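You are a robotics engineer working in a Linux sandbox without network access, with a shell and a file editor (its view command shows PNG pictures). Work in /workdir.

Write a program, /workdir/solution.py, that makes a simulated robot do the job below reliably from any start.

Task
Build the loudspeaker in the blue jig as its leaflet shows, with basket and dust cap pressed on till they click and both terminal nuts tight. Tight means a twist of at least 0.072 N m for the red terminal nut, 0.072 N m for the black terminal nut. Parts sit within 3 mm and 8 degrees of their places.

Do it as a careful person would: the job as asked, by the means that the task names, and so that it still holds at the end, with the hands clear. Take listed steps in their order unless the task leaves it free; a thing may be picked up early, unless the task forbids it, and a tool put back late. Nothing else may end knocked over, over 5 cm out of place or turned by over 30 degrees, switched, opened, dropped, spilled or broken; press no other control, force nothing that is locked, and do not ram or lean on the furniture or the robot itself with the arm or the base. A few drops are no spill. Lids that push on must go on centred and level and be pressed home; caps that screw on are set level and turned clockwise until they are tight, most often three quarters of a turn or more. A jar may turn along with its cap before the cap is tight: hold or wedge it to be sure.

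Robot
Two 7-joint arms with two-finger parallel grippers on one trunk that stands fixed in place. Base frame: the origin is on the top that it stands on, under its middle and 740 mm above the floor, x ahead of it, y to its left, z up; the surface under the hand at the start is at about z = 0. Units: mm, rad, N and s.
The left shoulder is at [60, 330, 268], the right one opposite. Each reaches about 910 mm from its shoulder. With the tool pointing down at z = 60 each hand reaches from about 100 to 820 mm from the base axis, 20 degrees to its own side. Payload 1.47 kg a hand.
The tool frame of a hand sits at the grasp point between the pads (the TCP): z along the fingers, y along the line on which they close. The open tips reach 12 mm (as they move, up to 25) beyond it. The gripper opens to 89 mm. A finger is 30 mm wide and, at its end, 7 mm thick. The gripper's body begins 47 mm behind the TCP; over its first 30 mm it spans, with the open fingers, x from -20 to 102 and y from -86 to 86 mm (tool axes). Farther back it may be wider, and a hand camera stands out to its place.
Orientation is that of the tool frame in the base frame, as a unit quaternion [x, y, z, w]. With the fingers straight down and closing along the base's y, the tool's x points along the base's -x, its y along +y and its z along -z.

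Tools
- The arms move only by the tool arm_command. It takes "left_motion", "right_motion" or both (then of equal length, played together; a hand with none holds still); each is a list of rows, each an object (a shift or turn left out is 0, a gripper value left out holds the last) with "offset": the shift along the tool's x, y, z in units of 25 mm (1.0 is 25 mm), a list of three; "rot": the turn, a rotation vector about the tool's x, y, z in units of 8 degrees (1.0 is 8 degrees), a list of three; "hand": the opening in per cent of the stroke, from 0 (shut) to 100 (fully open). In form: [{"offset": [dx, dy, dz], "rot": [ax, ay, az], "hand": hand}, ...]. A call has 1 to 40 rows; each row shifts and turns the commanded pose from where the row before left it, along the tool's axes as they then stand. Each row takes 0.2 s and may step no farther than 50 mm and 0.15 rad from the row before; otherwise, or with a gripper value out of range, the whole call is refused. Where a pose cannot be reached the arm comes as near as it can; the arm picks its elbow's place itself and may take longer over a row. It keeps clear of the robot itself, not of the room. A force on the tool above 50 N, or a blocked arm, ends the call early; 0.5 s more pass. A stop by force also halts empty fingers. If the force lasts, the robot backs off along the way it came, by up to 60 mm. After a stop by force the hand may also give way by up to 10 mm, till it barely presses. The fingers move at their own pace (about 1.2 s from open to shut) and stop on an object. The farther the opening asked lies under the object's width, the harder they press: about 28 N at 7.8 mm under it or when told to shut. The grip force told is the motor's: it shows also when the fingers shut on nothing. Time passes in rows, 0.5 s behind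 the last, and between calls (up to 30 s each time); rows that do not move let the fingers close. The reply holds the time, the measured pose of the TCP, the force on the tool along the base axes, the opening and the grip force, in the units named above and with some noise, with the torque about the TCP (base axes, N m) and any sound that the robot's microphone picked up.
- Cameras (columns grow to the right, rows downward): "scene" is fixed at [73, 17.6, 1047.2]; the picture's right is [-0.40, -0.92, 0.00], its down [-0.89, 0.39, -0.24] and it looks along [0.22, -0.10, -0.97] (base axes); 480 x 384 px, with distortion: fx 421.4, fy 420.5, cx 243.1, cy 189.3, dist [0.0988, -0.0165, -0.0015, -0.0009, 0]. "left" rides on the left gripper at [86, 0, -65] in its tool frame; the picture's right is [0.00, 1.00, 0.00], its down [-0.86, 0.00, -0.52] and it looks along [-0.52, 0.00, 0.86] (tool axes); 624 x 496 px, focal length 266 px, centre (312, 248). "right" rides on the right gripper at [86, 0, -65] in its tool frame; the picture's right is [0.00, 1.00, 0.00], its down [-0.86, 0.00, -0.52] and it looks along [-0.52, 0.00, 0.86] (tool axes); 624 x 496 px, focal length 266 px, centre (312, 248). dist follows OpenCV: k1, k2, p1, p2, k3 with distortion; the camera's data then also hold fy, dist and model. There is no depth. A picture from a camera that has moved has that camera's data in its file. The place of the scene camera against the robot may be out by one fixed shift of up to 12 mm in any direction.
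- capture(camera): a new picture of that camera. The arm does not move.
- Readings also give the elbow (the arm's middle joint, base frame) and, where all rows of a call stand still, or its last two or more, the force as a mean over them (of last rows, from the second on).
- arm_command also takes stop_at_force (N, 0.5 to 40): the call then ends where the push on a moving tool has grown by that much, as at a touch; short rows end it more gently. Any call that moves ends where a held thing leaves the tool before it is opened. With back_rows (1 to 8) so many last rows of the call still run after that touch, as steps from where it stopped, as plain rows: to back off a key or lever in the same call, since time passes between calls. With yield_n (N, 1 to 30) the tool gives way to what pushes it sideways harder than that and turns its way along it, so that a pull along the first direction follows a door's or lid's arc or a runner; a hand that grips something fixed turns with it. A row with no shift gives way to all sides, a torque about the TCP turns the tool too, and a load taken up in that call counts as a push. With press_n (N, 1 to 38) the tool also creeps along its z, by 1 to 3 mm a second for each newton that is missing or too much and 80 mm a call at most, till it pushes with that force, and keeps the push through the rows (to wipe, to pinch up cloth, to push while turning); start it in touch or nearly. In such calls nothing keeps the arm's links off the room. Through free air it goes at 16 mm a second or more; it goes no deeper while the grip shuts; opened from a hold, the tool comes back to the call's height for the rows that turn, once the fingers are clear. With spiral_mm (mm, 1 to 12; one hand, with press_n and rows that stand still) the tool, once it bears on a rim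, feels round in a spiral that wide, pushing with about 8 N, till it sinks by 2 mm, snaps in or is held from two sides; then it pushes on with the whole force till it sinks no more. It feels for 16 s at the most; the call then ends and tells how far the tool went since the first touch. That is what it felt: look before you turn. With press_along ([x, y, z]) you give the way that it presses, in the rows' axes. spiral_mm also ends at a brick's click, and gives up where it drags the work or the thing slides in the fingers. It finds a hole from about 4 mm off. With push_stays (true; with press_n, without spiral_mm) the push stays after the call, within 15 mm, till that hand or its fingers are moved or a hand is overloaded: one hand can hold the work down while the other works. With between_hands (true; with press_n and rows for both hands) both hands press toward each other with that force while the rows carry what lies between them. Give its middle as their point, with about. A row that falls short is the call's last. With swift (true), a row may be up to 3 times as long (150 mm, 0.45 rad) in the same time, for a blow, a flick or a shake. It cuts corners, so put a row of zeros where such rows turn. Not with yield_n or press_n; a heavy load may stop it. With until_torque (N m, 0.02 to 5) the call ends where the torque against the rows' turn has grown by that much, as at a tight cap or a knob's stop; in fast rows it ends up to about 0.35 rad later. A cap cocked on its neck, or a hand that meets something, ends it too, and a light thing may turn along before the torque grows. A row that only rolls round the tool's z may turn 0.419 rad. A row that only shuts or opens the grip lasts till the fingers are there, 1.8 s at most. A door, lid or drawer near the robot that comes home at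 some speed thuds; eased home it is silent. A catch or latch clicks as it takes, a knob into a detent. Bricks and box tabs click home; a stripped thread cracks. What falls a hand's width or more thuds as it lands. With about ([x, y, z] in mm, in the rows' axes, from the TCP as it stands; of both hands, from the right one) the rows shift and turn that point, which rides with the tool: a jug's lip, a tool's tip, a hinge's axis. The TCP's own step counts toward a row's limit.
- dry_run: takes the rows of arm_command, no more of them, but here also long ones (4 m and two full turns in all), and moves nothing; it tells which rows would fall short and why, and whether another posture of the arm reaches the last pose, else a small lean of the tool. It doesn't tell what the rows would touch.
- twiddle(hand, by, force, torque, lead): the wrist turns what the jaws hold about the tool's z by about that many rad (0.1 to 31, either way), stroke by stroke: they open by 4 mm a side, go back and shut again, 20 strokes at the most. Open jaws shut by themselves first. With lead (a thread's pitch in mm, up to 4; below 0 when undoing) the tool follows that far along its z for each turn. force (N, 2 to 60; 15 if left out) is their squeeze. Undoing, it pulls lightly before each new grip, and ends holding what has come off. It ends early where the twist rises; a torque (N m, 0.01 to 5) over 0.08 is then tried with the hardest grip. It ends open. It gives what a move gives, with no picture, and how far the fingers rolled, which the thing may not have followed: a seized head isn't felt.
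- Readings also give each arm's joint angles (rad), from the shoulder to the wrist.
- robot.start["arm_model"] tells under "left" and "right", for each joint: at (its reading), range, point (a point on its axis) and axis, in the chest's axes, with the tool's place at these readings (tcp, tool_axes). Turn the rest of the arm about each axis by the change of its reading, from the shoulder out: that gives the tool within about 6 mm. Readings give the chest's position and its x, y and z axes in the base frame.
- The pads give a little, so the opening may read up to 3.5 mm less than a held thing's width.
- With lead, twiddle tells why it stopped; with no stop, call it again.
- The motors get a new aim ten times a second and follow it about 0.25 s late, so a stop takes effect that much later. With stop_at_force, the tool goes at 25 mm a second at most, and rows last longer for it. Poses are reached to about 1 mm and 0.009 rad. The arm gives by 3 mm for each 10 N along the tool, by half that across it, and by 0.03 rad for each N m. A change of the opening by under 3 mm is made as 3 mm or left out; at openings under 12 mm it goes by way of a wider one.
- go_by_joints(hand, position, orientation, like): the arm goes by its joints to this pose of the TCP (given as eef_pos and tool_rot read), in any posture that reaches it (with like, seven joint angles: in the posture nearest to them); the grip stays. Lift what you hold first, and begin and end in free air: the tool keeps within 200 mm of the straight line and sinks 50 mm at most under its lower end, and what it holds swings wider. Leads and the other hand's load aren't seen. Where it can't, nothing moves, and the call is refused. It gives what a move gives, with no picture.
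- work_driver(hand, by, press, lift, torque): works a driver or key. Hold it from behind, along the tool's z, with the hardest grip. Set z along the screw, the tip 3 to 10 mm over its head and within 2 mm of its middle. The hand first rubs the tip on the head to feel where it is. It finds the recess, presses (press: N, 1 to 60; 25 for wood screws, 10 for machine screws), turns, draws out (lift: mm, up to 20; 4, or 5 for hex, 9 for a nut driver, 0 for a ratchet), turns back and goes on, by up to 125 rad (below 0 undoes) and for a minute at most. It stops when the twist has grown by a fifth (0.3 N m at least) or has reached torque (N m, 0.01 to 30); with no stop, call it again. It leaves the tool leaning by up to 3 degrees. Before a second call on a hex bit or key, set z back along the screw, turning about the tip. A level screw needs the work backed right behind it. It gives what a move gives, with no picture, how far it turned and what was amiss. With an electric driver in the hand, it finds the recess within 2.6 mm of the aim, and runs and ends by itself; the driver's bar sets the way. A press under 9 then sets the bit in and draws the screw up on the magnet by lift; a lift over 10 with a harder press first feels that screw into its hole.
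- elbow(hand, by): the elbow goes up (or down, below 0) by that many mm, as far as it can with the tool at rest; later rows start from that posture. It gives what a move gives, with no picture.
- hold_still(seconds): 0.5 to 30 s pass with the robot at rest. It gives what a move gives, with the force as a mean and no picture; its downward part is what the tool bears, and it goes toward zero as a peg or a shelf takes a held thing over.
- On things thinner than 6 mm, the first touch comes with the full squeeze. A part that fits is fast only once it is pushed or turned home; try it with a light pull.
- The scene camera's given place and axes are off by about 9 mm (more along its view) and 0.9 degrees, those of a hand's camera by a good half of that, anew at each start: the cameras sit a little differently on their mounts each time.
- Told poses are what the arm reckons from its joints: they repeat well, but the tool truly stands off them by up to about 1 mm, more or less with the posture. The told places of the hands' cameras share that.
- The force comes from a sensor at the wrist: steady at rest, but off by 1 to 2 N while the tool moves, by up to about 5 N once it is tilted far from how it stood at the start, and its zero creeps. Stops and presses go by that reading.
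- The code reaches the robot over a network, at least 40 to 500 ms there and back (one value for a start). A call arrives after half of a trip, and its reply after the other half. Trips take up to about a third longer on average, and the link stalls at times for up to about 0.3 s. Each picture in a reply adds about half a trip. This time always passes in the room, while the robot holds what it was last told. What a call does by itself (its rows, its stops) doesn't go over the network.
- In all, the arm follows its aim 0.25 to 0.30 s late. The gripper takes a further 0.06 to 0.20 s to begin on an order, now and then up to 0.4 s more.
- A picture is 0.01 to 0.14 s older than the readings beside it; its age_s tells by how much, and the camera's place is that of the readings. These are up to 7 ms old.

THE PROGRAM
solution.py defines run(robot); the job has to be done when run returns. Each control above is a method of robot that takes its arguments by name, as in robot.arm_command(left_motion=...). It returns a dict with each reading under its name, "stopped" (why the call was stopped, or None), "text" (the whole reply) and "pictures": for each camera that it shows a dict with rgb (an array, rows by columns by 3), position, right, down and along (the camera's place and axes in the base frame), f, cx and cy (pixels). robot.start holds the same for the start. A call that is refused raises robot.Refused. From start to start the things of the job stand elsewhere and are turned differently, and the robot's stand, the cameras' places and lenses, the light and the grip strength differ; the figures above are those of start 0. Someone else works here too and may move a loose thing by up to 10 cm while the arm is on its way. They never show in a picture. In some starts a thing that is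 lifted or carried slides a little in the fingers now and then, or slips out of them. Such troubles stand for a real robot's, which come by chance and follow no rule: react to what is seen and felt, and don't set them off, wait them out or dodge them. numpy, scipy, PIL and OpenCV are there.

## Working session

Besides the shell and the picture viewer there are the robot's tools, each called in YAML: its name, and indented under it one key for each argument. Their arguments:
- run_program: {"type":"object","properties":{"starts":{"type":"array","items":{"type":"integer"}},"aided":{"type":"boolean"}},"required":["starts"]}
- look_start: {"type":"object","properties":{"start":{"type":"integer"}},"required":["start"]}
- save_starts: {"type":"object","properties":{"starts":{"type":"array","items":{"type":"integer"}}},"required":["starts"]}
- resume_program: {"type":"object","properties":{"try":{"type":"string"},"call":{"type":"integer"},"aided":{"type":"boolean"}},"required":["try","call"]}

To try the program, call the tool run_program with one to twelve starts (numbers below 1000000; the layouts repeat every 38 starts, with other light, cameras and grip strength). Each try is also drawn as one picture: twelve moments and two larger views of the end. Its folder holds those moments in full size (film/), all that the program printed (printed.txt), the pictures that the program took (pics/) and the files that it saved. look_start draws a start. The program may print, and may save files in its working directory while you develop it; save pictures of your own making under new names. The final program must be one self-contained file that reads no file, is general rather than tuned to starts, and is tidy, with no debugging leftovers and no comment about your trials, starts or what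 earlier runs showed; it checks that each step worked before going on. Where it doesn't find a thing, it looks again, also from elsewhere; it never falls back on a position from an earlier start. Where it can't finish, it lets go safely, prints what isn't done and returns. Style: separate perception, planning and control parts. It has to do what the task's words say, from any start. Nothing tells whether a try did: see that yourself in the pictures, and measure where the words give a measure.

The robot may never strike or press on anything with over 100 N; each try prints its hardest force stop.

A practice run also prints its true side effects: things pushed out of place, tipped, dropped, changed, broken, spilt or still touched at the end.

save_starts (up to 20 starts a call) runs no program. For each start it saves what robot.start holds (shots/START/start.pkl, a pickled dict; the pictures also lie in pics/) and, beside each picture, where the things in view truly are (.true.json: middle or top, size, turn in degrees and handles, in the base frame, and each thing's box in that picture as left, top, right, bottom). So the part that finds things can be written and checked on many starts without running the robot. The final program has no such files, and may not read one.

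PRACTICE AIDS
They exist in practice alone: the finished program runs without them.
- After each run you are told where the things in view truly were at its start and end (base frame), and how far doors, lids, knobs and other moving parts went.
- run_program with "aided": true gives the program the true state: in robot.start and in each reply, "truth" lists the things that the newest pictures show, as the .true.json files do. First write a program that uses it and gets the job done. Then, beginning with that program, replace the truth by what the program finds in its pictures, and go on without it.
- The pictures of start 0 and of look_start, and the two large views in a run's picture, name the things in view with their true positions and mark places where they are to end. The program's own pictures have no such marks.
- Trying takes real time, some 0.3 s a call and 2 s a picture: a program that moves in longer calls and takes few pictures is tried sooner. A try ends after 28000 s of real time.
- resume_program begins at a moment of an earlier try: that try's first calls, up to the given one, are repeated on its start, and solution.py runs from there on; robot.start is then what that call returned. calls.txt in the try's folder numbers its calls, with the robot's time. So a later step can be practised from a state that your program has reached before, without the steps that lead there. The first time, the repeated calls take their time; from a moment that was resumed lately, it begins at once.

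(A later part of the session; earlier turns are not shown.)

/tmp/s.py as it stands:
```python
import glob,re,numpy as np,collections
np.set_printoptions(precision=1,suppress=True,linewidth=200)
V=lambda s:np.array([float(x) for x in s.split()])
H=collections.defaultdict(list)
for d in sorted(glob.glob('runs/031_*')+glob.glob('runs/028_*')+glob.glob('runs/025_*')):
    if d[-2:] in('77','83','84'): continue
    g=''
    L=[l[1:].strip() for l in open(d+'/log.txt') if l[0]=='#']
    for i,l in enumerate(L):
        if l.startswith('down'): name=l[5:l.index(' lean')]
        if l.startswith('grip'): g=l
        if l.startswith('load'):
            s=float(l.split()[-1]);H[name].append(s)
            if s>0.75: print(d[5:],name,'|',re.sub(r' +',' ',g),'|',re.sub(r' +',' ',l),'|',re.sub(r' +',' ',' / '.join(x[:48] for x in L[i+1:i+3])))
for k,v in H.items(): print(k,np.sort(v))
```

```bash
cd /workdir && sed -i "s/^    L=\[l\[1:\]/    g=''\n    L=[l[1:]/" /tmp/s.py && python3 /tmp/s.py | cut -c1-260
```

```text
025_start39 pole plate |  | load 18.3 [-0. 0. 0. 0. 0. -0.] 0.94 [-0.3 0. 0.7 0.3 0.4 0. ] 0.91 | seat [-0. -0.4 0.6 0. -0. 0.1] [-0.2 0.3 / built pole plate [ 0.3 -0.3 -0.2 -0.1 0.3 -0. ]
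025_start39 copper ring |  | load 26.1 [-0.3 0. -0. 0. 0. -0. ] 0.96 [-1.3 0.1 0.9 -0.4 -2.2 0. ] 0.97 | seat [ 0.4 -0. 0. -0.1 0.3 0.2] [0.1 0.3 0. / built copper ring [ 0.3 -0.2 0.2 0.2 1. -0. 
025_start39 ring magnet |  | load 58.0 [ 0.1 0. 0. -0. 0. -0. ] 0.82 [-0.5 0.1 0.7 0.1 -0.7 -0. ] 0.86 | seat [ 0.8 -0.3 0. 0. -0.1 0.1] [-1.6 -0.5 / built ring magnet [ 0.7 0.1 0.2 -0.3 0.3 -0. 
025_start39 basket |  | load 18.0 [-0. 0. 0. 0. -0. 0.3] 0.79 [-0.1 0.1 0.2 0.1 -0.1 0.3] 0.79 | seat [ 0.5 -0.2 0.2 0.1 -0.2 0.3] [-0.1 0.6 / built basket [ 0.3 0.2 -0.2 -0. -0.2 -0.4] 0.8
025_start39 black collar |  | load 14.8 [-0.3 0.1 0. -0. -0. 0. ] 0.98 [-0.9 0.1 0.7 0.2 -0.4 0. ] 0.98 | seat [ 0.1 0.1 -1.1 0. -0.3 -0.2] [0.2 0.7 0. / basket [ 1.6 0.1 28.4 -0.1 -0. -0.3] 0.8
025_start39 red collar |  | load 14.8 [-0.5 0.1 0. -0. 0. -0. ] 0.98 [-1. 0.1 0.5 0.6 -0.5 -0. ] 0.98 | seat [-0.2 0.3 -1.3 0.1 0.1 -0.1] [ 0.3 0.4 / basket [ 1.5 0.1 28.5 -0.1 -0.1 -0.4] 0.8
025_start39 red nut |  | load 20.9 [-0.6 0.3 0.2 0. -0. 0. ] 0.83 [-1.2 0.1 1.2 0.5 1.8 -0.1] 0.94 | aside [154. -77. 29.] 0 [ 0.1 -0. 0.1 0. -0 / locate red nut [0.1 0.1 0.7 0. 0. 0. ] [150.1 
025_start39 red nut |  | load 20.9 [-0.1 0.2 0. 0. 0. 0. ] 0.92 [-1.5 0.3 1.3 -1. -1.2 0. ] 0.94 | seat [ 0.2 -0.2 0.9 0. 0.1 -0. ] [0.4 0.4 0. / basket [ 1.7 0.1 28.5 0.1 -0.2 -0.5] 0.8
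025_start39 black nut |  | load 20.3 [-0.8 0.2 0.4 -0. -0. -0. ] 0.94 [-3.3 0.2 3.4 0.2 -1. -0.1] 1.0 | aside [ 462. -293. 30.] 0 [ 0.2 0.3 0.2 0. / locate black nut [0.2 0.2 0.5 0. 0. 0. ] [ 462
025_start39 black nut |  | load 20.9 [-0.1 0.1 0. 0. -0. 0. ] 0.95 [-1.4 0.3 1.2 -0.4 -1.8 -0. ] 0.97 | seat [-0. -0.1 4.1 0.2 -0. 0. ] [1.1 0.7 0. / spiral [-5.6 -2.5 -4.9 -0. -0.8 0. ] [0. 0.2 
025_start39 spider |  | load 28.1 [ 0.2 -0.2 -0. 0. -0. -0. ] 0.86 [ 0.3 -0.2 -0.3 0.3 -0.5 0. ] 0.92 | seat [ 0.5 -0.2 -1.2 0.2 -0.1 0. ] [1. 0.3 0. / basket [-0.9 -1.3 28.3 0.1 -0. -0.5] 0.76
025_start39 cone |  | load 21.5 [ 0. 0.2 -0. 0. -0. -0. ] 0.93 [ 0.3 0.3 -0. -0.3 0.3 0. ] 0.94 | seat [ 0.3 0.3 23.7 -0.1 0.1 -0.2] [0.5 0.4 0. / spiral [-0.6 0.3 -0.4 0.3 0.2 -0.2] [0.6 0.1 
025_start39 dust cap |  | load 29.3 [ 0.2 -0. -0. -0. 0. 0. ] 0.85 [ 0.9 -0.1 -0.7 0.5 0.3 0. ] 0.91 | seat [ 0.1 0.2 -0.3 0.1 -0.1 -0.2] [0.1 0.5 1. / basket [-0.1 -1.4 28.3 0.2 -0.2 -0.7] 0.86
025_start39 gasket segment |  | load 9.9 [-0.9 0.2 -0. 0. 0. -0.5] 0.88 [-1.5 0.5 0.1 0.1 0.4 0.3] 0.95 | seat [-0.4 0.4 0.6 0.1 0.2 0.2] [ 0.7 -0.2 / basket [ 0.2 -1.5 28.3 -0.2 -0.3 -0.7] 0.89
025_start39 gasket segment |  | load 78.3 [-0.5 0.1 0.2 0.1 -0. 0.5] 0.97 [-0.9 0. 0.6 -0.3 0.2 0.1] 0.97 | aside [ 390. -373. 21.] 0 [-0.2 -0.1 0. -0.2 / locate gasket segment [ 0.3 -0.4 0.1 -0. 0. 
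025_start39 gasket segment |  | load 11.9 [ 0.4 -0.1 -0. -0. 0. 0.5] 0.97 [ 0.7 -0.1 -0.3 -0.3 0.4 0.4] 0.97 | seat [ 0.5 -0.2 -0.6 0.2 -0.2 0.2] [0.2 0. 1. / basket [ 0.3 -1.5 28.1 -0.2 -0.4 -0.7] 0.94
025_start39 gasket segment |  | load 10.7 [-0. -0.5 0. -0. -0. 0.9] 0.62 [-0.1 2.2 -1.2 -0. -1.3 -2.9] 0.85 | seat [ 1.7 0.4 1.9 0. -0.2 0.2] [1.1 0.5 4. / spiral [ 2.6 -0.4 -3.3 0.1 -0.8 0.3] [2.4 0.4 
025_start39 gasket segment |  | load 10.7 [-0.6 0.1 -0. 0. -0. -0.5] 0.47 [ 0. -2.5 0.3 -2.3 -1.3 -4.8] 0.9 | The gasket segment has slid in the fingers. / Trouble: there is no way to put the gasket segme
025_start39 gasket segment |  | load 10.7 [-0.2 -0.1 0. 0. -0. -0.4] 0.88 [-0.4 0.2 0.7 -0.6 -0.8 0. ] 0.89 | aside [409. 12. 28.] 0 [ 0.7 0.8 0.7 -0. -0 / locate gasket segment [ 0.3 0.9 0.3 -0. 0. 
025_start39 gasket segment |  | load 11.9 [ 0.5 -0.1 0. 0. -0. 0.4] 0.93 [ 0.6 -0.1 0.1 -0.3 0.2 0.4] 0.93 | seat [ 1.3 0.1 0.2 0.3 0.1 -0.2] [1.4 1.5 3. / basket [ 0.6 -2. 28.1 0.8 1.3 -0.8] 0.73
025_start39 gasket segment |  | load 11.9 [-0.2 0. 0. -0. -0. 0.7] 0.87 [-0.6 0.2 0.6 -0.5 -0.3 0.4] 0.84 | aside [449. 6. 29.] 0 [-0. 0.2 0.7 0.1 -0 / locate gasket segment [ 0.5 0.2 0.3 -0. -0. 
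025_start39 gasket segment |  | load 11.9 [-0. 0.1 -0. -0. 0. 0. ] 0.94 [ 0.2 0.1 -0.4 0.1 0.2 0.2] 0.95 | seat [-0.3 0. -0.1 0. 0.2 0. ] [0.3 0. 3. / basket [ 0.7 -1.5 28.4 1.5 2.3 -0.9] 0.65
025_start39 gasket segment |  | load 11.9 [ 0.1 -0.1 0. 0. 0. 0.1] 0.96 [ 0. -0.1 0.2 0.1 0.3 0.2] 0.95 | seat [-0.1 -0.7 -0.4 -0.2 0.2 0.2] [-0.5 -1.3 / basket [ 1.4 -1.2 28.5 1.1 2.5 -4.2] 0.55
025_start39 gasket segment |  | load 11.9 [-0.1 0.2 -0. -0. -0. -1.1] 0.9 [-0. 0.1 -0.2 0.5 -0.2 -1. ] 0.91 | seat [-0.4 -0.1 -0.9 0.1 0.2 -0.1] [ 0.9 -2. / basket [ 0.5 -0.3 30.2 1.4 3.5 -2. ] 0.75
025_start42 pole plate |  | load 18.4 [-0.5 -0.1 0. -0. -0. 0. ] 0.9 [-0.6 -0. 0.6 -0.1 1.9 0. ] 0.86 | seat [ 0.3 0.3 0. -0.1 0. 0. ] [-0.5 -0.2 / built pole plate [ 0.6 0.7 0.2 -0.4 0.5 -0. ]
025_start42 copper ring |  | load 25.6 [ 0.4 0.1 -0.1 -0. -0. 0. ] 0.71 [-1.9 -0.1 2.1 0.3 -3.5 -0.1] 0.93 | aside [208. -86. 28.] 0 [-0.3 -0.2 -0.6 -0.1 0 / locate copper ring [ 0.2 0.2 -0.1 0. 0. 0.
025_start42 copper ring |  | load 26.0 [-0. 0.1 -0. 0. -0. 0. ] 0.57 [-1.6 0. 1.9 -0.2 -4.2 -0. ] 0.86 | seat [ 0.5 0.2 0. 0.1 0. -0.1] [-0.4 -0.4 / built copper ring [ 0.4 0.1 -0.1 0.3 -0.3 0. 
025_start42 ring magnet |  | load 58.0 [ 0.3 0. 0. 0. -0. 0. ] 0.78 [-0.2 -0. 0.6 -0. -0.6 0. ] 0.78 | seat [ 0.1 -0. -0.3 0.1 0.1 0.1] [-0.8 -0.6 / built ring magnet [ 0.3 -0. -0.2 -0.7 -0.2 -0. 
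025_start42 top plate |  | load 53.6 [-0.3 -0. -0. 0. 0. 0. ] 0.8 [-1. 0. 0.6 0. -1.5 0. ] 0.85 | seat [ 0. -0.1 -0.7 -0.2 -0.2 -0.1] [-0.4 0.2 / built top plate [ 0.1 -0.5 -0. -1.2 -0.5 0. ] 
025_start42 basket |  | load 18.0 [-0.1 -0.1 0. 0. -0. -0.2] 0.77 [-0.1 -0.1 0. 0.1 0. -0.2] 0.79 | seat [ 0.8 0.4 -0.3 -0.2 0. -0. ] [-0.5 0. / built basket [ 0.6 0.1 0.1 -0.1 -0.1 0.2] 0.7
025_start42 black collar |  | load 14.8 [-0.6 0.1 0.2 -0. 0. -0. ] 0.95 [-2.2 0. 2. 0.2 -0.4 -0.1] 0.93 | aside [ 486. -310. 29.] 0 [ 0.1 0.7 -0.5 0.1 / locate black collar [ 0.2 -0.4 -0.1 0. 0. 0
025_start42 black collar |  | load 14.8 [-0.1 -0.3 0. -0. -0. -0. ] 0.78 [-3.1 0.1 3.3 -0.8 0.7 0. ] 0.97 | seat [ 0.5 0.1 -1.4 -0.1 0.1 0.3] [-0.1 -0.4 / basket [ 1. -0.4 28.6 -0.2 -0.1 0.6] 0.74
025_start42 red collar |  | load 14.8 [ 0. 0.2 0. -0. 0. 0. ] 0.87 [-0.7 0.2 0.8 -0.7 0.5 -0. ] 0.87 | seat [-0.3 -0.1 -0.9 0.1 0. -0.2] [-0.1 0.2 / basket [ 1.1 -0.2 28.3 -0. -0. 0.1] 0.77
025_start42 red nut |  | load 20.8 [0.1 0.1 0. 0. 0. 0. ] 0.53 [-3.2 0. 3. -0.4 0.5 0. ] 0.97 | The red nut has slid in the fingers. / load 20.8 [-0. -0. 0. -0. 0. 0.] 0.86 [-0.2 -
025_start42 red nut |  | load 20.8 [-0. -0. 0. -0. 0. 0.] 0.86 [-0.2 -0.1 0.1 0.7 -0.7 -0. ] 0.88 | seat [-0.2 0.3 -1.5 0.2 0.3 0.1] [-1.1 0. / basket [ 1.3 -0.2 28.6 -0.3 0.1 0.4] 0.71
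025_start44 pole plate |  | load 18.5 [-0.4 0.2 0.2 -0. 0. 0. ] 1.0 [-0.4 0.2 0.6 0.2 0.9 -0.1] 1.0 | aside [136. -74. 37.] 0 [ 0.1 0.3 -0.2 0.1 -0 / locate pole plate [ 0.1 0.6 -0.3 0. 0. 0. 
025_start44 pole plate |  | load 18.5 [-0.3 0.1 0. -0. 0. 0. ] 0.85 [-0.3 0.1 0.9 0.1 2.1 -0. ] 0.89 | seat [ 0.3 0.1 0.5 -0.1 -0.1 0.2] [-0.1 -0.4 / built pole plate [ 0.4 0.1 0.1 0.3 0.2 -0. ]
025_start44 copper ring |  | load 25.6 [ 0. 0.1 -0. 0. 0. 0. ] 0.97 [-0.9 0.1 0.9 0.1 -1.6 0. ] 0.98 | seat [-0. -0.5 -0.3 0.1 0.1 -0.1] [ 0.4 -0.4 / built copper ring [-0.3 -0.1 0. 0.2 -0.1 -0. 
025_start44 ring magnet |  | load 57.5 [ 0.2 0.2 0. 0. -0. -0. ] 0.94 [-0.4 0.1 0.8 0.2 -0.9 0. ] 0.97 | seat [ 0.4 -0.5 0.5 0.2 -0.2 0.1] [ 0.4 -0.5 / built ring magnet [ 0.3 -0.5 -0.3 0.3 -0.3 0. 
025_start44 top plate |  | load 53.5 [-0.4 0.1 -0. -0. -0. 0. ] 0.75 [-0.7 0.1 0.6 0.4 -1.3 -0. ] 0.88 | seat [ 0.4 -0.1 0. -0.1 -0.2 -0. ] [ 0.1 -0.3 / built top plate [ 0.1 -0.2 0.1 0.9 -0.1 0. ] 
025_start44 basket |  | load 18.1 [ 0.4 0. 0. -0. -0. 0.4] 0.83 [ 0.4 -0.1 0.2 -0.1 0. 3.5] 0.8 | seat [ 0.6 -0.2 0.1 -0. 0. 0.2] [-0.9 -1.8 / built basket [ 0.6 0.3 -0. -0.1 -0.1 -0. ] 0.8
025_start44 black collar |  | load 14.5 [-0.1 0.1 0. -0. -0. -0. ] 0.97 [-0.7 0.1 0.7 0.1 0. 0. ] 1.0 | seat [ 0. 0. -0.9 0.1 -0.2 -0.1] [-0.4 -0.7 / basket [ 1. -0.8 28.2 0.2 0.1 -0.8] 0.79
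025_start44 red collar |  | load 14.7 [-0.1 -0. 0. 0. -0. 0. ] 1.0 [-0.9 0.1 1. -0.1 -0.3 0. ] 1.0 | aside [ 308. -235. 27.] 0 [ 0.2 0. -0.4 0.1 / locate red collar [ 0.6 0.3 -0.5 0. 0. 0. 
025_start44 red collar |  | load 14.7 [-0.2 0.1 0. 0. 0. 0. ] 0.93 [-0.6 0.1 0.4 0.2 -0.9 0. ] 0.93 | seat [ 0.1 0. -1.5 0.1 0.1 -0. ] [-0.1 -1.1 / basket [ 0.9 -0.6 28. 0.2 0.1 -1. ] 0.81
025_start44 red nut |  | load 20.4 [-0.2 -0.3 0.1 0. 0. -0. ] 0.79 [-3.1 0.2 3.4 0.1 -0.1 -0. ] 0.96 | aside [ 301. -226. 29.] 0 [ 0.3 0.4 -0. 0. / locate red nut [ 0.6 0.4 -0.1 0. 0. 0. ] [
025_start44 red nut |  | load 20.8 [-0.1 0.2 0. 0. -0. 0. ] 0.91 [-0.9 0.2 0.8 -0.1 -1.4 0. ] 0.92 | seat [ 0.2 -0.1 1. 0. 0.1 0.2] [ 0. -1.3 / basket [ 1. -0.4 28.3 0.4 0.1 -0.8] 0.79
025_start44 black nut |  | load 20.4 [-0.2 0.1 0. 0. 0. -0. ] 0.94 [-1.1 0.1 0.9 0. -0.8 -0. ] 0.97 | seat [ 0.3 -0.3 0.6 0.1 -0.1 0.1] [ 0.2 -0.9 / basket [-0.1 -1.2 28.5 -0.1 0.2 -1.2] 0.81
025_start44 spider |  | load 27.9 [ 0. 0.2 -0. 0. -0. 0. ] 0.96 [ 0.3 0.1 -0.6 0. -0.4 -0. ] 0.97 | seat [ 0.2 0.1 -1.5 0. -0. -0.1] [-0.4 -1.1 / basket [-0.5 -1.8 28. 0.1 0.1 -1.8] 0.8
025_start44 cone |  | load 22.1 [-0.3 0.2 0.1 -0. 0. -0. ] 0.88 [-0.2 0. 0.3 0.3 0.1 -0. ] 0.91 | aside [ 73. -606. 62.] 0 [-0.2 0.1 -0.6 -0.2 / locate cone [-0.2 0.3 -0.7 0.1 0.1 0. ] [ 7
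025_start44 cone |  | load 22.1 [-0.2 -0.1 0. -0. 0. 0. ] 0.96 [-0.3 0. 0.3 -0.2 0.1 -0. ] 0.93 | seat [0.5 0. 1.1 0.1 0. 0. ] [-0.4 -1.1 1.3] / basket [-0.4 -1.7 28.3 0.1 -0. -1.7] 0.88
025_start44 dust cap |  | load 29.2 [-0. 0.1 -0. -0. 0. -0. ] 0.8 [ 0.8 0.1 -1.1 0.3 -2.5 -0. ] 0.88 | seat [ 0.3 -0.2 -0.6 0.1 -0.1 0.2] [-0.7 -0.9 / basket [-0.5 -1.6 28.3 0.1 0.1 -1.5] 0.92
025_start44 gasket segment |  | load 9.7 [-0. -0.2 0. -0. -0. -1.3] 0.97 [-0. -0.2 -0. 0.3 0.2 -1.2] 0.94 | seat [ 0.4 0.1 0.2 -0. -0. 0. ] [-0.2 -0.6 / basket [-0.3 -1.5 28.3 0.1 -0. -1.5] 0.93
025_start44 gasket segment |  | load 9.7 [ 0.2 -0.3 -0. 0. 0. -1.3] 0.94 [ 0.3 -0.2 -0.6 0.4 -0.2 -1.2] 0.92 | seat [ 0.3 -0. -0.6 0.2 0. 0.1] [-0.6 -0.8 / basket [ 0.3 -1.5 28. -0.1 -0.3 -1.4] 0.87
025_start44 gasket segment |  | load 12.0 [ 0.8 -0. -0. 0. -0. 1.5] 0.94 [ 1. -0. -0.1 -0. 0.3 1.5] 0.95 | seat [ 0.1 -0.1 -0.2 0.1 0. 0. ] [-0.5 -0.9 / basket [ 0.4 -1.3 28.2 -0.2 -0.3 -1.3] 0.91
025_start44 gasket segment |  | load 12.0 [ 0.1 0.2 0. -0. 0. -0.1] 0.96 [-0. 0.3 0.6 -0.2 0.4 -0.4] 0.96 | seat [ 0.4 0.1 0.3 -0.2 0.1 0.2] [ 0. -1.4 / basket [ 0.3 -1.2 28.2 0.1 -0.3 -1.4] 0.92
025_start50 pole plate |  | load 18.3 [-0.1 0.2 0. -0. -0. -0. ] 0.98 [-0.5 0.2 0.8 -0.1 0.1 -0. ] 0.99 | aside [170. -82. 36.] 0 [-0.1 0.5 0. 0.1 -0 / locate pole plate [-0.1 0.3 -0.6 0. 0. 0. 
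025_start50 pole plate |  | load 18.3 [-0.2 0.1 0. 0. -0. -0. ] 0.91 [-0.3 0.1 0.3 0. 0.5 0. ] 0.93 | seat [-0.3 0.3 -0.3 0.1 -0.1 0. ] [-0.1 -0.1 / built pole plate [-0.1 0.3 -0.8 -0.7 -0.2 0. ]
025_start50 copper ring |  | load 25.7 [-0. 0.1 -0. -0. -0. -0. ] 0.97 [-0.9 0.1 0.8 -0.2 -2.2 0. ] 0.99 | seat [ 0.2 -0.1 0.3 -0.1 0.1 0. ] [0. 0.4 0. / built copper ring [-0.1 0.1 0.5 0. -0.3 -0. 
025_start50 ring magnet |  | load 57.7 [ 0.4 0.1 0. -0. -0. 0. ] 0.87 [-0.1 0.1 0.6 0.1 -1. -0. ] 0.95 | seat [ 0.2 0.1 0.9 0.2 -0. -0. ] [0. 0.2 0. / built ring magnet [0.2 0.2 0.6 0.1 0.5 0. ] 0.91
025_start50 top plate |  | load 53.4 [-0.4 0.1 -0. -0. 0. -0. ] 0.73 [-1. -0. 0.8 0.2 -2.1 -0. ] 0.81 | seat [ 0.4 0.4 -0.6 -0.1 -0.1 0.1] [-1. -0.4 / built top plate [-0.1 0. -0.2 -0.3 0.4 -0. ] 
025_start50 black collar |  | load 14.8 [-0.1 0.1 0. 0. 0. 0. ] 1.0 [-0.3 0.1 0.2 -0.6 -0.1 0. ] 1.0 | seat [-0.3 0.1 -1.1 -0.2 0.1 0. ] [ 0.5 0.1 / basket [-0.3 0.4 27.8 0.1 0.1 0.5] 0.84
025_start50 red collar |  | load 14.8 [ 0.5 0.1 0. -0. -0. 0. ] 0.97 [ 0.3 0.1 0.2 0.3 -0.1 0. ] 0.97 | seat [ 0.2 0.1 -0.8 0.2 0.1 0.3] [ 0.2 0.1 / basket [-0.5 0.3 28. 0.2 0.1 0.1] 0.81
025_start50 red nut |  | load 20.7 [-0.1 0.2 0. -0. 0. 0. ] 0.94 [-1.2 0.1 0.9 0.4 -1.9 -0. ] 0.93 | seat [ 0.2 0.4 0.3 0. -0.2 -0.1] [0.3 0.2 0. / basket [ 0.2 0.3 28. 0.2 0.1 -0. ] 0.85
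025_start50 black nut |  | load 20.3 [0.1 0.1 0. 0. 0. 0. ] 0.98 [-0.6 0.1 0.8 -0. 0.3 -0. ] 0.98 | seat [ 0.3 -0.4 1.1 -0.1 0.1 0. ] [ 0.1 -0.7 / basket [-0.3 -1. 27.9 -0. 0.3 -1.5] 0.86
025_start50 spider |  | load 28.1 [-0. 0.1 -0. 0. 0. -0. ] 0.92 [ 0.3 0.2 -0.6 0.1 -0.6 0. ] 0.9 | seat [ 0.2 0.2 -0.4 -0.2 -0.1 0.1] [ 0.3 -0.8 / basket [-0.2 -1.2 27.9 -0.1 0.2 -1.2] 0.77
025_start50 cone |  | load 21.8 [0.2 0.2 0. 0. 0. 0. ] 0.93 [-0.1 0.1 0.2 0.1 -0.2 -0. ] 0.93 | seat [ 0.6 0.1 0.3 0.3 0.1 -0. ] [ 0.1 -0.3 / basket [ 0.9 -0.5 28.3 -0.1 -0. -0.1] 0.9
025_start50 dust cap |  | load 29.2 [ 0.6 -0.1 -0. 0. 0. 0. ] 0.72 [ 1.6 0.2 -1.3 -1.2 -0.9 -0. ] 0.84 | seat [-0.1 0.4 -0.1 0.1 -0.2 -0.1] [ 0.3 -0.8 / basket [ 0.8 -0.5 28.2 0. -0. -0.2] 0.93
025_start50 gasket segment |  | load 9.8 [-0.1 0.4 -0.1 0. 0. -0.1] 0.97 [ 0. 0.5 -0.5 -0.5 0.4 -0.2] 0.97 | aside [ 328. -371. 29.] 0 [ 0.4 -0.3 0.3 0.2 / locate gasket segment [ 0.7 -0.3 -0.5 0. -0. 
025_start50 gasket segment |  | load 9.8 [ 0.1 -0.2 -0. 0. -0. -1.1] 0.97 [ 0.1 -0.2 -0.3 0.4 -0.2 -0.9] 0.96 | seat [-0. 0. -0.4 -0.1 -0.1 0.3] [-0.7 -0.8 / basket [ 0.9 -0.7 27.9 -0.1 0.1 -0.5] 0.92
025_start50 gasket segment |  | load 9.4 [ 0.3 -0.7 -0.1 0.7 0. 1.5] 0.95 [-0.5 -0.8 0.6 0.7 -0.2 1.9] 0.95 | aside [ 383. -418. 29.] 0 [-0.1 0.2 -0.5 0.1 / locate gasket segment [-0.9 0.5 -0.2 -0. -0. 
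025_start50 gasket segment |  | load 12.1 [ 0.5 0.2 0. 0. 0. -0.6] 0.93 [ 0.2 0.2 0.4 -0.2 -0.2 -0.8] 0.94 | seat [ 0.1 0.4 -0. 0.4 0. -0.2] [-0.7 -0.8 / basket [ 1. -0.6 28. -0.1 -0. -0.9] 0.95
025_start50 gasket segment |  | load 12.1 [ 0.2 0.1 0. -0. -0. -0.1] 0.91 [ 0.2 0. 0.3 -0.1 0.4 0.1] 0.89 | seat [ 0.5 0.2 0.5 0.1 -0.2 0.1] [ 0. -0.9 / basket [ 1.3 -0.7 28. -0.2 -0.2 -0.7] 0.9
025_start50 gasket segment |  | load 9.4 [-0.5 0.3 -0.4 0.4 -0. -0.4] 0.77 [-0.9 1. -2.3 -0.7 -1.5 0.5] 0.89 | aside [ 324. -385. 29.] 0 [-0.2 0.3 0.1 0.1 / locate gasket segment [ 0. 2.8 -0.4 0. -0. 
025_start50 gasket segment |  | load 12.1 [ 0. 0. 0. -0. 0. 0.6] 0.93 [-0.2 -0. 0.3 0.2 -0.1 0.7] 0.93 | seat [ 0.1 -0.4 -0.4 -0. 0.1 -0.3] [-0.6 -1.1 / basket [ 1.2 -0.7 28.1 -0.2 -0.3 -0.5] 0.89
025_start51 pole plate |  | load 18.5 [-0.8 0.1 0.2 0. 0. 0. ] 0.99 [-0.6 0.1 0.2 -0.1 0.9 0. ] 0.99 | aside [172. -89. 38.] 0 [ 0. 0.2 -0.4 0.1 0 / locate pole plate [ 0.2 0. -0.1 0. 0. 0. 
025_start51 pole plate |  | load 18.5 [-0.1 0.1 0. -0. -0. -0. ] 0.94 [-0.6 0.1 0.6 -0.3 0.1 0. ] 0.96 | seat [-0.1 -0.2 0. -0.3 -0. 0.3] [-0.1 0.5 / built pole plate [ 0.4 -0.4 -0.1 0.7 -0. 0. ]
025_start51 copper ring |  | load 26.0 [-0.2 0.1 -0. 0. -0. 0. ] 0.98 [-1.3 0.1 0.9 -0.1 -2.5 0. ] 0.98 | seat [ 0.3 0.2 -0.5 0.1 0.2 -0.2] [-0.6 -0.1 / built copper ring [ 0.4 0. -0.5 0.3 1.1 -0. 
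025_start51 basket |  | load 18.0 [-0.3 -0.1 0. -0. 0. -0.4] 0.76 [-0.2 -0.1 0. -0.1 0.2 -0.4] 0.77 | aside [213. 57. 55.] 0 [-0.1 0.1 0. -0. 0 / locate ring magnet [-0.2 -0.3 0.1 0. 0. 0.
025_start51 ring magnet |  | load 56.8 [ 0.5 0.1 -0. 0. -0. 0. ] 0.86 [ 0.3 0.1 0.2 -0.1 -0.5 -0. ] 0.91 | seat [ 0.5 -0.1 0.1 -0.2 -0. 0.2] [-0.8 -0.3 / built ring magnet [ 0.4 0.2 -0.2 -0.7 0.7 0. 
025_start51 top plate |  | load 53.2 [-0.1 0.1 -0. -0. 0. -0. ] 0.76 [-0.6 0.2 0.5 -0.1 -1. -0. ] 0.79 | seat [ 0.3 -0.3 -0.2 0. 0. 0.1] [-0.9 -0.6 / built top plate [ 0.4 -0.3 0.2 -1.3 -0.3 0. ] 
025_start51 basket |  | load 18.0 [-0.4 -0.1 -0. 0. 0. 0.6] 0.78 [-0.1 0.1 -0.5 0. 0.2 0.2] 0.81 | seat [ 0.4 -0.1 -0.8 0.1 -0. 0.1] [ 0. -0.2 / built basket [ 0.1 -0.2 -0. -0.3 -0. 0.6] 0.8
025_start51 black collar |  | load 14.7 [ 0.1 0. 0. 0. 0. -0. ] 0.97 [-1.2 0.1 1.4 -0.2 0.1 0. ] 0.97 | seat [-0.4 -0.2 -1. -0.1 0. 0. ] [-0.3 -0.8 / basket [ 0.9 -0.8 28.5 -0. -0.1 0. ] 0.78
025_start51 red collar |  | load 14.7 [-0.3 0.2 0. -0. -0. 0. ] 0.93 [-1.8 0.1 1.6 0.1 -0.5 -0. ] 0.95 | seat [-0.1 0.1 -1.3 -0.1 0.2 0.2] [-0.1 -0.5 / basket [ 1. -1. 28.4 -0.1 -0.1 -0.1] 0.78
025_start51 red nut |  | load 20.9 [ 0.3 0.2 0. 0. -0. -0. ] 0.78 [-1.7 0.1 2.4 -0.1 1.1 0. ] 0.94 | seat [-0.3 -0.4 -2.3 -0.1 0.1 -0. ] [-0.6 -0.4 / basket [ 1. -0.8 28.3 -0.2 -0.1 0. ] 0.77
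025_start57 pole plate |  | load 18.5 [-0.6 -0.1 0. -0. -0. -0. ] 0.89 [-0.5 -0.1 -0. 0.1 0.4 0. ] 0.9 | seat [ 0.4 -0.2 -0.3 -0.1 -0.1 0.2] [-0.8 -0.8 / built pole plate [ 0.7 0.1 0.4 0.1 0.3 -0. ]
025_start57 copper ring |  | load 25.6 [ 0.4 0. 0. -0. -0. 0. ] 0.96 [-0.9 0. 1.2 0.1 -1.5 -0. ] 0.97 | seat [ 0.5 0.1 0.4 0.1 0.2 -0.1] [ 0. -0.3 / built copper ring [-0.1 -0.3 -0.6 0.6 0.6 0. 
025_start57 ring magnet |  | load 58.0 [ 0.5 -0. -0.1 -0. -0. -0. ] 0.96 [ 0.2 -0. 0.3 0. -0.1 -0. ] 0.96 | aside [ 267. -161. 25.] 0 [ 0.3 0.2 0.1 -0.1 / locate ring magnet [0.2 0.2 0.1 0. 0. 0. ] [ 2
025_start57 ring magnet |  | load 58.0 [ 0.2 -0. -0. 0. 0. -0. ] 0.93 [ 0.1 -0. 0. 0.1 -0.7 0. ] 0.96 | seat [ 0.2 0.2 -0.7 -0. 0. 0.3] [-0.1 -0.6 / built ring magnet [ 0.3 -0.1 -0.4 -0.8 0.2 0. 
025_start57 top plate |  | load 53.2 [-0.5 -0. -0. -0. 0. -0. ] 0.8 [-0.6 -0. 0.4 0.1 -1.9 -0. ] 0.87 | seat [ 0.3 -0. -0.8 0.1 0. 0.1] [-0.2 -0.2 / built top plate [ 0.4 -0.5 0.4 0.3 0.1 0. ] 
025_start57 basket |  | load 17.9 [-0.4 -0. 0. -0. -0. -0.4] 0.83 [-0.4 -0.1 0.1 0. 0.1 -0.4] 0.83 | seat [ 0.7 0. 0.1 -0.1 0. -0.3] [-0.5 -0.2 / built basket [ 0.7 -0.1 -0.6 0. 0.1 0.3] 0.8
025_start57 black collar |  | load 14.4 [ 0.2 -0. 0. 0. 0. -0. ] 1.0 [-0.2 0. 0.4 -0.9 -0.5 0. ] 1.0 | seat [ 0.6 0.2 -2.1 -0.1 0.1 -0. ] [ 0.1 -0.4 / basket [ 1.1 -0.4 28.3 -0. 0.2 -0.1] 0.82
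025_start57 red collar |  | load 14.8 [ 0.1 0. -0. -0. -0. -0. ] 0.95 [ 0.4 0. -0.4 0.1 -0.4 0. ] 0.93 | seat [ 0.3 0.2 -1.3 0.1 0.1 -0. ] [-0.1 -0.5 / basket [ 1.2 -0.3 28.3 0.1 0.1 -0.2] 0.81
025_start57 red nut |  | load 20.8 [ 0.2 -0.1 0. 0. -0. 0. ] 0.93 [-1. -0.1 1. 0.5 -2. -0. ] 0.93 | seat [-0.2 0.1 4. 0. -0.2 0.1] [ 0. -0.5 / spiral [-5.7 2.1 -5.3 -0.1 -2. 0.2] [-0.1 -0.
025_start57 black nut |  | load 20.8 [-0. 0. 0. 0. -0. -0.] 0.97 [-1.4 -0. 1.4 0.2 -0.8 -0. ] 0.98 | seat [ 0.4 -0.2 1.2 0.1 -0.1 -0.1] [-0.2 0. / basket [ 0.1 -1.4 28.5 0. 0.1 -0.7] 0.82
025_start57 spider |  | load 27.9 [ 0.1 -0. -0. 0. -0. 0. ] 0.83 [ 0.5 -0. -1.1 -0.2 -2. -0. ] 0.85 | seat [ 0.6 0.5 -1.8 -0. -0. 0.1] [-0.7 0. / basket [ 0.2 -1.5 28.3 -0.2 0.1 -0.4] 0.85
025_start57 cone |  | load 21.6 [-0.3 -0.3 0. 0. -0. -0. ] 0.96 [-0.4 -0.4 0.2 0.2 -0.1 0. ] 0.92 | seat [-0.2 -0.7 4.4 -0. 0.2 0.1] [-0.7 0.1 / spiral [-0. 2.7 -0.1 -0.5 0.1 -0.4] [-0.9 -1.
025_start57 dust cap |  | load 29.2 [ 0. -0.1 -0. 0. 0. 0. ] 0.88 [ 1.2 -0.1 -1.3 -0.2 -0.6 -0. ] 0.93 | seat [ 0.5 -0.3 2.4 -0.2 0.1 -0.1] [-0.6 -0.3 / spiral [ 0.2 -0.2 -2. -0.2 0.1 -0.1] [-0.8 -0.
025_start57 gasket segment |  | load 10.4 [ 0.6 -0.6 0.1 0.2 0. -1.2] 0.49 [ 1.3 -2.4 -0.1 0.7 -0.2 -4. ] 0.97 | The gasket segment has slid in the fingers. / load 10.4 [-0. 0. -0. 0. 0. -0.] 0.96 [ 0. -
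025_start57 gasket segment |  | load 10.4 [-0. 0. -0. 0. 0. -0.] 0.96 [ 0. -0. -0. 0.1 0.1 -0. ] 0.96 | aside [ 265. -550. 28.] 0 [ 0.5 0.4 0.1 -0.1 / locate gasket segment [ 0.2 0.4 -0. 0. 0. 
025_start57 gasket segment |  | load 9.6 [-0.3 0.3 -0. 0. -0. 1. ] 0.98 [-0.2 0.3 -0.2 -0.2 -0.4 1. ] 0.95 | seat [ 0. 0.2 0.1 -0. 0.1 -0.2] [-2.1 0.1 / basket [ 0.6 0.1 28.4 0.2 -0.2 -0.2] 0.95
025_start57 gasket segment |  | load 11.6 [ 0.3 -0.1 0. 0. 0. -0.2] 0.77 [-3.5 -0.1 -0. 0.5 0.2 -4.2] 0.96 | seat [-0.3 0.5 1.8 -0. 0.2 -0.1] [-0.1 -0.3 / spiral [-3.1 2.5 -3.1 0.2 -0.3 -1. ] [-1.4 2.
025_start57 gasket segment |  | load 12.0 [ 1. -0.1 0. -0. -0. 1.1] 0.96 [ 0.6 0.4 0.6 -3.3 -1. 0.8] 0.96 | seat [ 0.6 0.5 0.9 -0.1 -0.1 0.1] [-1.2 -0.4 / basket [-1.4 -0.2 28.3 -0.1 -0.1 -0.2] 0.94
025_start57 gasket segment |  | load 12.0 [ 0. -0.1 0. -0. 0. -0.6] 0.93 [-0.1 -0.1 0.5 -0.1 0.1 -0.3] 0.95 | seat [ 0.3 -0.2 0.5 0. 0. 0.3] [-0.1 -0.5 / basket [-1.2 -0.5 28.4 -0.2 -0.3 0. ] 0.89
025_start57 gasket segment |  | load 12.0 [ 0.2 -0.2 0. -0. 0. 0.4] 0.94 [-0.1 -0.2 0.4 0.4 -0.1 0.6] 0.96 | seat [ 0.5 -0.4 -0.2 0.2 0.1 0.1] [-1.4 -0.1 / basket [-0.8 -0.2 28.5 0. -0.2 -0.1] 0.93
028_start39 basket | grip [-0.8 -0.2 0. 0. 0. -0.5] 0.79 | load 18.0 [-0.5 -0.2 0. -0. -0. 0.9] 0.8 | seat [-0.1 -0.3 0.4 -0.1 0.1 0.3] [0.4 0.2 0. / built basket [-0.6 0. 0.2 0. -0.2 0.1] 0.7
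028_start39 gasket segment | grip [-4.7 -2.2 -0. 0. -0. -4. ] 0.86 | load 9.6 [ 4.5 2.5 -0.5 -0.5 -0.1 4.9] 4.6 | The gasket segment has slid in the fingers. / load 9.6 [-0. 0. 0. -0. 0. 0.1] 0.0
028_start39 gasket segment | grip [ 3.7 0. 0. -0. -0. 3.8] 0.82 | load 11.9 [-3.1 -0. 0.4 -0.7 -0.1 -3. ] 2.1 | aside [ 387. -284. 28.] 1 [-0.1 0. -0.6 0. / locate gasket segment [ 0.3 0.4 -0.3 0.7 -0.6 
028_start39 gasket segment | grip [ 1.5 -0.2 0. -0. -0. 1.8] 0.87 | load 11.9 [-2.4 0.1 0.2 -0.3 -0.7 -2.2] 1.7 | aside [ 389. -284. 28.] 1 [ 0.4 -0.1 -0.7 0. / locate gasket segment [ 1. -0.2 0. 1. -0.2 
028_start39 gasket segment | grip [-2.1 -0.1 0. -0. -0. -1.5] 0.75 | load 11.9 [ 1.9 0.1 0.6 -0.6 -0.4 2.6] 1.8 | aside [ 390. -284. 28.] 1 [ 0.6 -0.1 -0.5 0. / locate gasket segment [ 0.5 -0.4 -0.4 -0.3 1.4 
028_start39 gasket segment | grip [-1.9 -0.1 0. -0. -0. -1.4] 0.78 | load 11.9 [ 2.1 0.1 0.2 -0.5 -0.3 2.5] 1.7 | aside [ 390. -284. 28.] 1 [ 0.4 -0.3 -0.6 0. / locate gasket segment [ 0.1 -0. -1.1 0. 1.2 
028_start39 gasket segment | grip [-1.8 -0.1 0. -0. -0. -0.9] 0.74 | load 11.9 [ 1.8 0.1 0.6 -0.3 -0.6 2.7] 1.8 | aside [ 390. -284. 28.] 1 [ 0.6 -0.1 -1. 0. / locate gasket segment [ 0.7 -0.7 -0.6 -0.6 1.3 
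028_start39 gasket segment | grip [-1.4 -0.1 0. -0. 0. -0.8] 0.79 | load 11.9 [ 1.7 0.1 0.6 -0.4 -0.4 2.5] 1.7 | aside [ 390. -284. 28.] 1 [-0. 0.3 -0.5 -0. / locate gasket segment [-0.2 0. -0.5 -0.2 1.2 
028_start51 cone | grip [-0.1 0. 0. -0. 0. 0. ] 0.93 | load 21.6 [ 0.2 0. 1.6 0.1 -0. -0. ] 1.2 | aside [187. -90. 62.] 0 [-0.3 -0.2 1.2 0.1 0 / locate cone [-0.3 0.1 1.1 0.1 -0.1 0. ] [185
028_start51 gasket segment | grip [-2.2 -0.2 0. -0. -0. -6.7] 0.84 | load 11.7 [ 2.5 -0.2 -0.8 -0.2 0.5 -1.8] 1.4 | The gasket segment has slid in the fingers. / load 11.7 [-0.1 0.1 0. 0. 0. 1. ] 0.3
028_start51 gasket segment | grip [ 3.8 0.1 -0. -0. -0. -3.6] 0.83 | load 12.1 [-3.3 0. -0.2 0.3 0.6 3.7] 2.6 | aside [ 378. -358. 28.] 1 [-0.1 -0.2 -0.1 0. / locate gasket segment [-0.2 -0.7 -1.1 -1.2 0.8 
028_start51 gasket segment | grip [-3.4 -0. 0. -0. 0. -2.5] 0.77 | load 12.1 [ 2.5 -0. 1.3 -0.3 -0.4 3.9] 2.9 | aside [ 378. -357. 28.] 0 [ 0.4 -0.1 -0.8 0.1 / Trouble: no grip suits the gasket segment.
028_start78 cone | grip [ 0.9 0.2 0. -0. -0. 0. ] 0.7 | load 22.1 [-1.4 0.7 -0.3 -0.9 -2.5 0. ] 0.9 | aside [280. -74. 61.] 0 [ 0. 0.3 -0.9 -0. -0 / --- cone 1119.2 525
028_start78 gasket segment | grip [-0.9 -3.2 -0. -0. 0. -4.5] 0.5 | load 9.6 [ 0.4 -0.7 -0. 0. 0. -1.1] 0.8 | seat [-0.2 0.2 -0.4 0.2 -0.2 -0.2] [ 0.4 -0.2 / basket [-0.6 -0.9 28.2 0.1 0.3 -0.3] 0.76
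028_start78 gasket segment | grip [-2.5 -0.1 -0. 0. -0. -2.2] 0.79 | load 12.0 [ 2.4 -0.3 1.3 1.2 1.2 3.8] 2.7 | aside [ 321. -503. 28.] 2 [ 0.5 0.1 0.1 -0. / found gasket segment [ 316. -503. -0.] 0 0.74
028_start78 gasket segment | grip [-3. -0.1 -0. 0. -0. -2.1] 0.79 | load 12.0 [ 2.2 -0.3 1.4 0.9 0.5 3.7] 2.7 | aside [ 321. -502. 28.] 1 [ 0.2 0.6 0. -0.1 / found gasket segment [ 320. -500. -0.] 0 0.74
028_start78 gasket segment | grip [-0.7 -0.1 -0. -0. -0. 1.9] 0.68 | load 11.5 [-4.8 0.1 3.5 -0.2 -0.5 2.6] 1.3 | aside [ 318. -504. 28.] 1 [-0.1 0.1 0.2 0.1 / locate gasket segment [-2.5 0.3 10.1 5. 0. 
028_start78 gasket segment | grip [ 0.5 -0.2 0. 0. 0. 0.6] 0.69 | load 11.5 [-4.9 0. 2.9 -0.2 -0.3 3.1] 1.7 | aside [ 318. -504. 28.] 0 [ 0.4 -0.2 0.1 0. / locate gasket segment [-0.5 -0.3 11.5 -0.9 -4. 
028_start79 red nut | grip [-5. -0.4 1.4 0. -0. -0. ] 0.59 | load 20.7 [-6.7 0.2 2.4 -3.2 1.6 0.9] 3.5 | aside [ 285. -487. 29.] 4 [ 0.3 -0.3 0.9 0.1 / forget cone [ 165. -552. 1.]
028_start80 gasket segment | grip [ 0. 0. 0. -0. 0. 0.] 0.0 | load 10.8 [-7.9 1.5 -0.7 2.4 0.1 -3.4] 5.4 | The gasket segment has slid in the fingers. / load 10.8 [-1. -0.7 1. 0. -0.2 1.2] 0.8
028_start80 gasket segment | grip [ 0. 0. 0. -0. 0. 0.] 0.0 | load 10.8 [-1. -0.7 1. 0. -0.2 1.2] 0.8 | aside [262. 2. 27.] 0 [ 0.7 0.3 0.6 -0.2 0 / locate gasket segment [-7.1 2.3 -0.4 -0. 0. 
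028_start81 gasket segment | grip [-1. -0.3 0. -0. 0. -6.9] 0.82 | load 11.5 [ 1.8 -0.2 -0.2 0.3 0.5 -1.4] 1.2 | The gasket segment has slid in the fingers. / load 11.5 [-0. 0. 0. 0. -0. 0.3] 0.1
031_start87 copper ring | grip [-0.4 -0. -0. -0. -0. -0. ] 0.97 | load 25.5 [-0.6 -0.1 2.7 0.5 -1.9 -0. ] 1.6 | The copper ring has slid in the fingers. / load 25.5 [ 0. 0.1 0. 0. 0. -0. ] 0.1
031_start91 basket | grip [-0.7 -0.3 -0. -0. -0. -0.4] 0.79 | load 18.1 [-0.6 -0.3 -0. -0. -0. 1. ] 0.9 | seat [ 0.3 -0.3 -0.1 0. -0.1 -0.2] [-0.1 -0.2 / built basket [-0.1 -0.5 -0.2 -0.2 0. 0. ] 0.7
031_start92 red nut | grip [-0.1 0.1 0. 0. -0. -0. ] 0.97 | load 20.4 [-1.2 0.1 3.2 -0.9 2.2 -0. ] 1.1 | seat [ 0.4 -0. 2.7 -0. 0. 0.1] [-0.1 -0.7 / seat [ 0.6 0.5 2.7 0.1 0.1 -0. ] [-0.4 -0.8 
031_start92 red nut | grip [-0.1 0.1 0. 0. -0. -0. ] 0.97 | load 20.4 [ 1.5 0.2 0. -0. -0. 0. ] 1.2 | aside [ 270. -155. 31.] 0 [-0.4 -0.2 61.8 0.1 / --- red nut 529.8 336
031_start92 red nut | grip [ 0. 0. 0. 0. -0. 0.] 0.91 | load 20.4 [ 3.8 0.5 1.3 -0.8 2.1 0. ] 3.6 | The red nut has slid in the fingers. / load 20.4 [ 0.3 0. -0. 0. -0. 0. ] 0.2
031_start92 red nut | grip [-0.6 0.2 0.2 -0. -0. -0. ] 0.84 | load 20.4 [-2.1 0.5 -0.7 -0.7 4.2 -0. ] 2.3 | The red nut has slid in the fingers. / load 20.4 [ 6.4 -0.4 0.9 2.9 3.2 -0.3] 5.1
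031_start92 red nut | grip [-0.6 0.2 0.2 -0. -0. -0. ] 0.84 | load 20.4 [ 6.4 -0.4 0.9 2.9 3.2 -0.3] 5.1 | aside [ 268. -151. 30.] 4 [-0.3 0.4 56.2 -0.2 / found red nut [ 269. -161. 70.] 112 0.58
pole plate [0.  0.1 0.1 0.1 0.2 0.2 0.2 0.3 0.3 0.3 0.4 0.4 0.4 0.4 0.4 0.5 0.5 0.9 0.9 0.9 0.9 0.9 1.  1.  1.  1. ]
copper ring [0.  0.  0.1 0.1 0.1 0.2 0.2 0.2 0.2 0.3 0.3 0.3 0.3 0.3 0.4 0.4 0.4 0.4 0.5 0.9 0.9 1.  1.  1.  1.  1.  1.6]
ring magnet [0.  0.1 0.1 0.1 0.2 0.2 0.2 0.2 0.2 0.3 0.3 0.3 0.3 0.4 0.6 0.8 0.9 0.9 0.9 1.  1.  1. ]
top plate [0.1 0.1 0.2 0.2 0.2 0.2 0.2 0.3 0.3 0.3 0.3 0.3 0.3 0.4 0.4 0.7 0.7 0.8 0.8 0.8 0.9 0.9]
basket [0.1 0.1 0.1 0.1 0.2 0.2 0.3 0.3 0.4 0.4 0.5 0.8 0.8 0.8 0.8 0.8 0.8 0.8 0.8 0.9]
black collar [0.1 0.1 0.1 0.1 0.2 0.2 0.2 0.2 0.3 0.3 0.3 0.4 0.4 0.4 0.4 0.9 1.  1.  1.  1.  1.  1. ]
red collar [0.1 0.1 0.2 0.2 0.2 0.2 0.2 0.2 0.2 0.3 0.3 0.3 0.4 0.4 0.9 0.9 0.9 0.9 1.  1.  1. ]
red nut [0.1 0.1 0.1 0.1 0.2 0.2 0.2 0.2 0.2 0.2 0.2 0.2 0.3 0.3 0.4 0.5 0.5 0.9 0.9 0.9 0.9 0.9 0.9 0.9 1.  1.  1.1 1.2 2.3 3.5 3.6 5.1]
black nut [0.1 0.1 0.1 0.1 0.2 0.2 0.3 0.3 0.3 0.3 0.4 0.4 0.6 1.  1.  1.  1.  1. ]
spider [0.1 0.2 0.2 0.3 0.4 0.4 0.4 0.5 0.6 0.6 0.6 0.6 0.7 0.8 0.9 0.9 1. ]
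cone [0.1 0.1 0.1 0.1 0.2 0.2 0.2 0.2 0.2 0.2 0.3 0.3 0.4 0.4 0.4 0.4 0.5 0.6 0.9 0.9 0.9 0.9 0.9 0.9 1.2]
dust cap [0.1 0.1 0.2 0.2 0.2 0.3 0.3 0.3 0.3 0.4 0.5 0.6 0.8 0.9 0.9 0.9]
gasket segment [0.  0.  0.  0.  0.  0.  0.  0.  0.  0.  0.  0.  0.  0.  0.  0.  0.  0.  0.  0.  0.  0.  0.  0.  0.  0.  0.  0.  0.1 0.1 0.1 0.1 0.1 0.1 0.1 0.1 0.1 0.1 0.1 0.1 0.1 0.1 0.1 0.1 0.1 0.1 0.1 0.1 0.1
 0.1 0.1 0.1 0.1 0.1 0.1 0.1 0.1 0.1 0.1 0.1 0.1 0.1 0.1 0.1 0.1 0.1 0.1 0.1 0.1 0.1 0.1 0.1 0.1 0.1 0.1 0.1 0.1 0.1 0.1 0.1 0.1 0.1 0.1 0.1 0.1 0.1 0.1 0.1 0.1 0.1 0.1 0.1 0.1 0.1 0.1 0.1 0.1 0.1
 0.1 0.1 0.1 0.1 0.1 0.1 0.1 0.1 0.1 0.1 0.1 0.1 0.1 0.1 0.1 0.1 0.1 0.1 0.1 0.1 0.1 0.1 0.1 0.1 0.1 0.1 0.1 0.1 0.1 0.1 0.1 0.1 0.1 0.1 0.1 0.1 0.1 0.1 0.1 0.1 0.1 0.1 0.1 0.1 0.1 0.1 0.1 0.1 0.1
 0.1 0.1 0.1 0.1 0.1 0.1 0.1 0.1 0.1 0.1 0.1 0.1 0.1 0.1 0.1 0.1 0.1 0.1 0.1 0.1 0.1 0.1 0.1 0.1 0.1 0.1 0.1 0.1 0.1 0.1 0.1 0.1 0.1 0.1 0.1 0.1 0.1 0.1 0.1 0.1 0.1 0.1 0.1 0.1 0.1 0.1 0.1 0.1 0.1
 0.1 0.1 0.1 0.1 0.1 0.1 0.1 0.1 0.1 0.1 0.1 0.1 0.1 0.1 0.2 0.2 0.2 0.2 0.2 0.2 0.2 0.2 0.2 0.2 0.2 0.2 0.2 0.2 0.2 0.2 0.2 0.2 0.2 0.2 0.2 0.2 0.2 0.2 0.2 0.2 0.2 0.2 0.2 0.2 0.2 0.2 0.2 0.2 0.2
 0.2 0.2 0.2 0.2 0.2 0.2 0.2 0.2 0.2 0.2 0.2 0.3 0.3 0.3 0.3 0.3 0.3 0.4 0.4 0.5 0.5 0.5 0.6 0.6 0.7 0.7 0.7 0.8 0.8 0.8 0.8 0.9 0.9 0.9 0.9 0.9 0.9 0.9 0.9 0.9 0.9 0.9 0.9 0.9 0.9 0.9 0.9 0.9 1.
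 1.  1.  1.  1.  1.  1.  1.  1.  1.  1.2 1.3 1.4 1.7 1.7 1.7 1.7 1.8 1.8 2.1 2.6 2.7 2.7 2.9 4.6 5.4]
```

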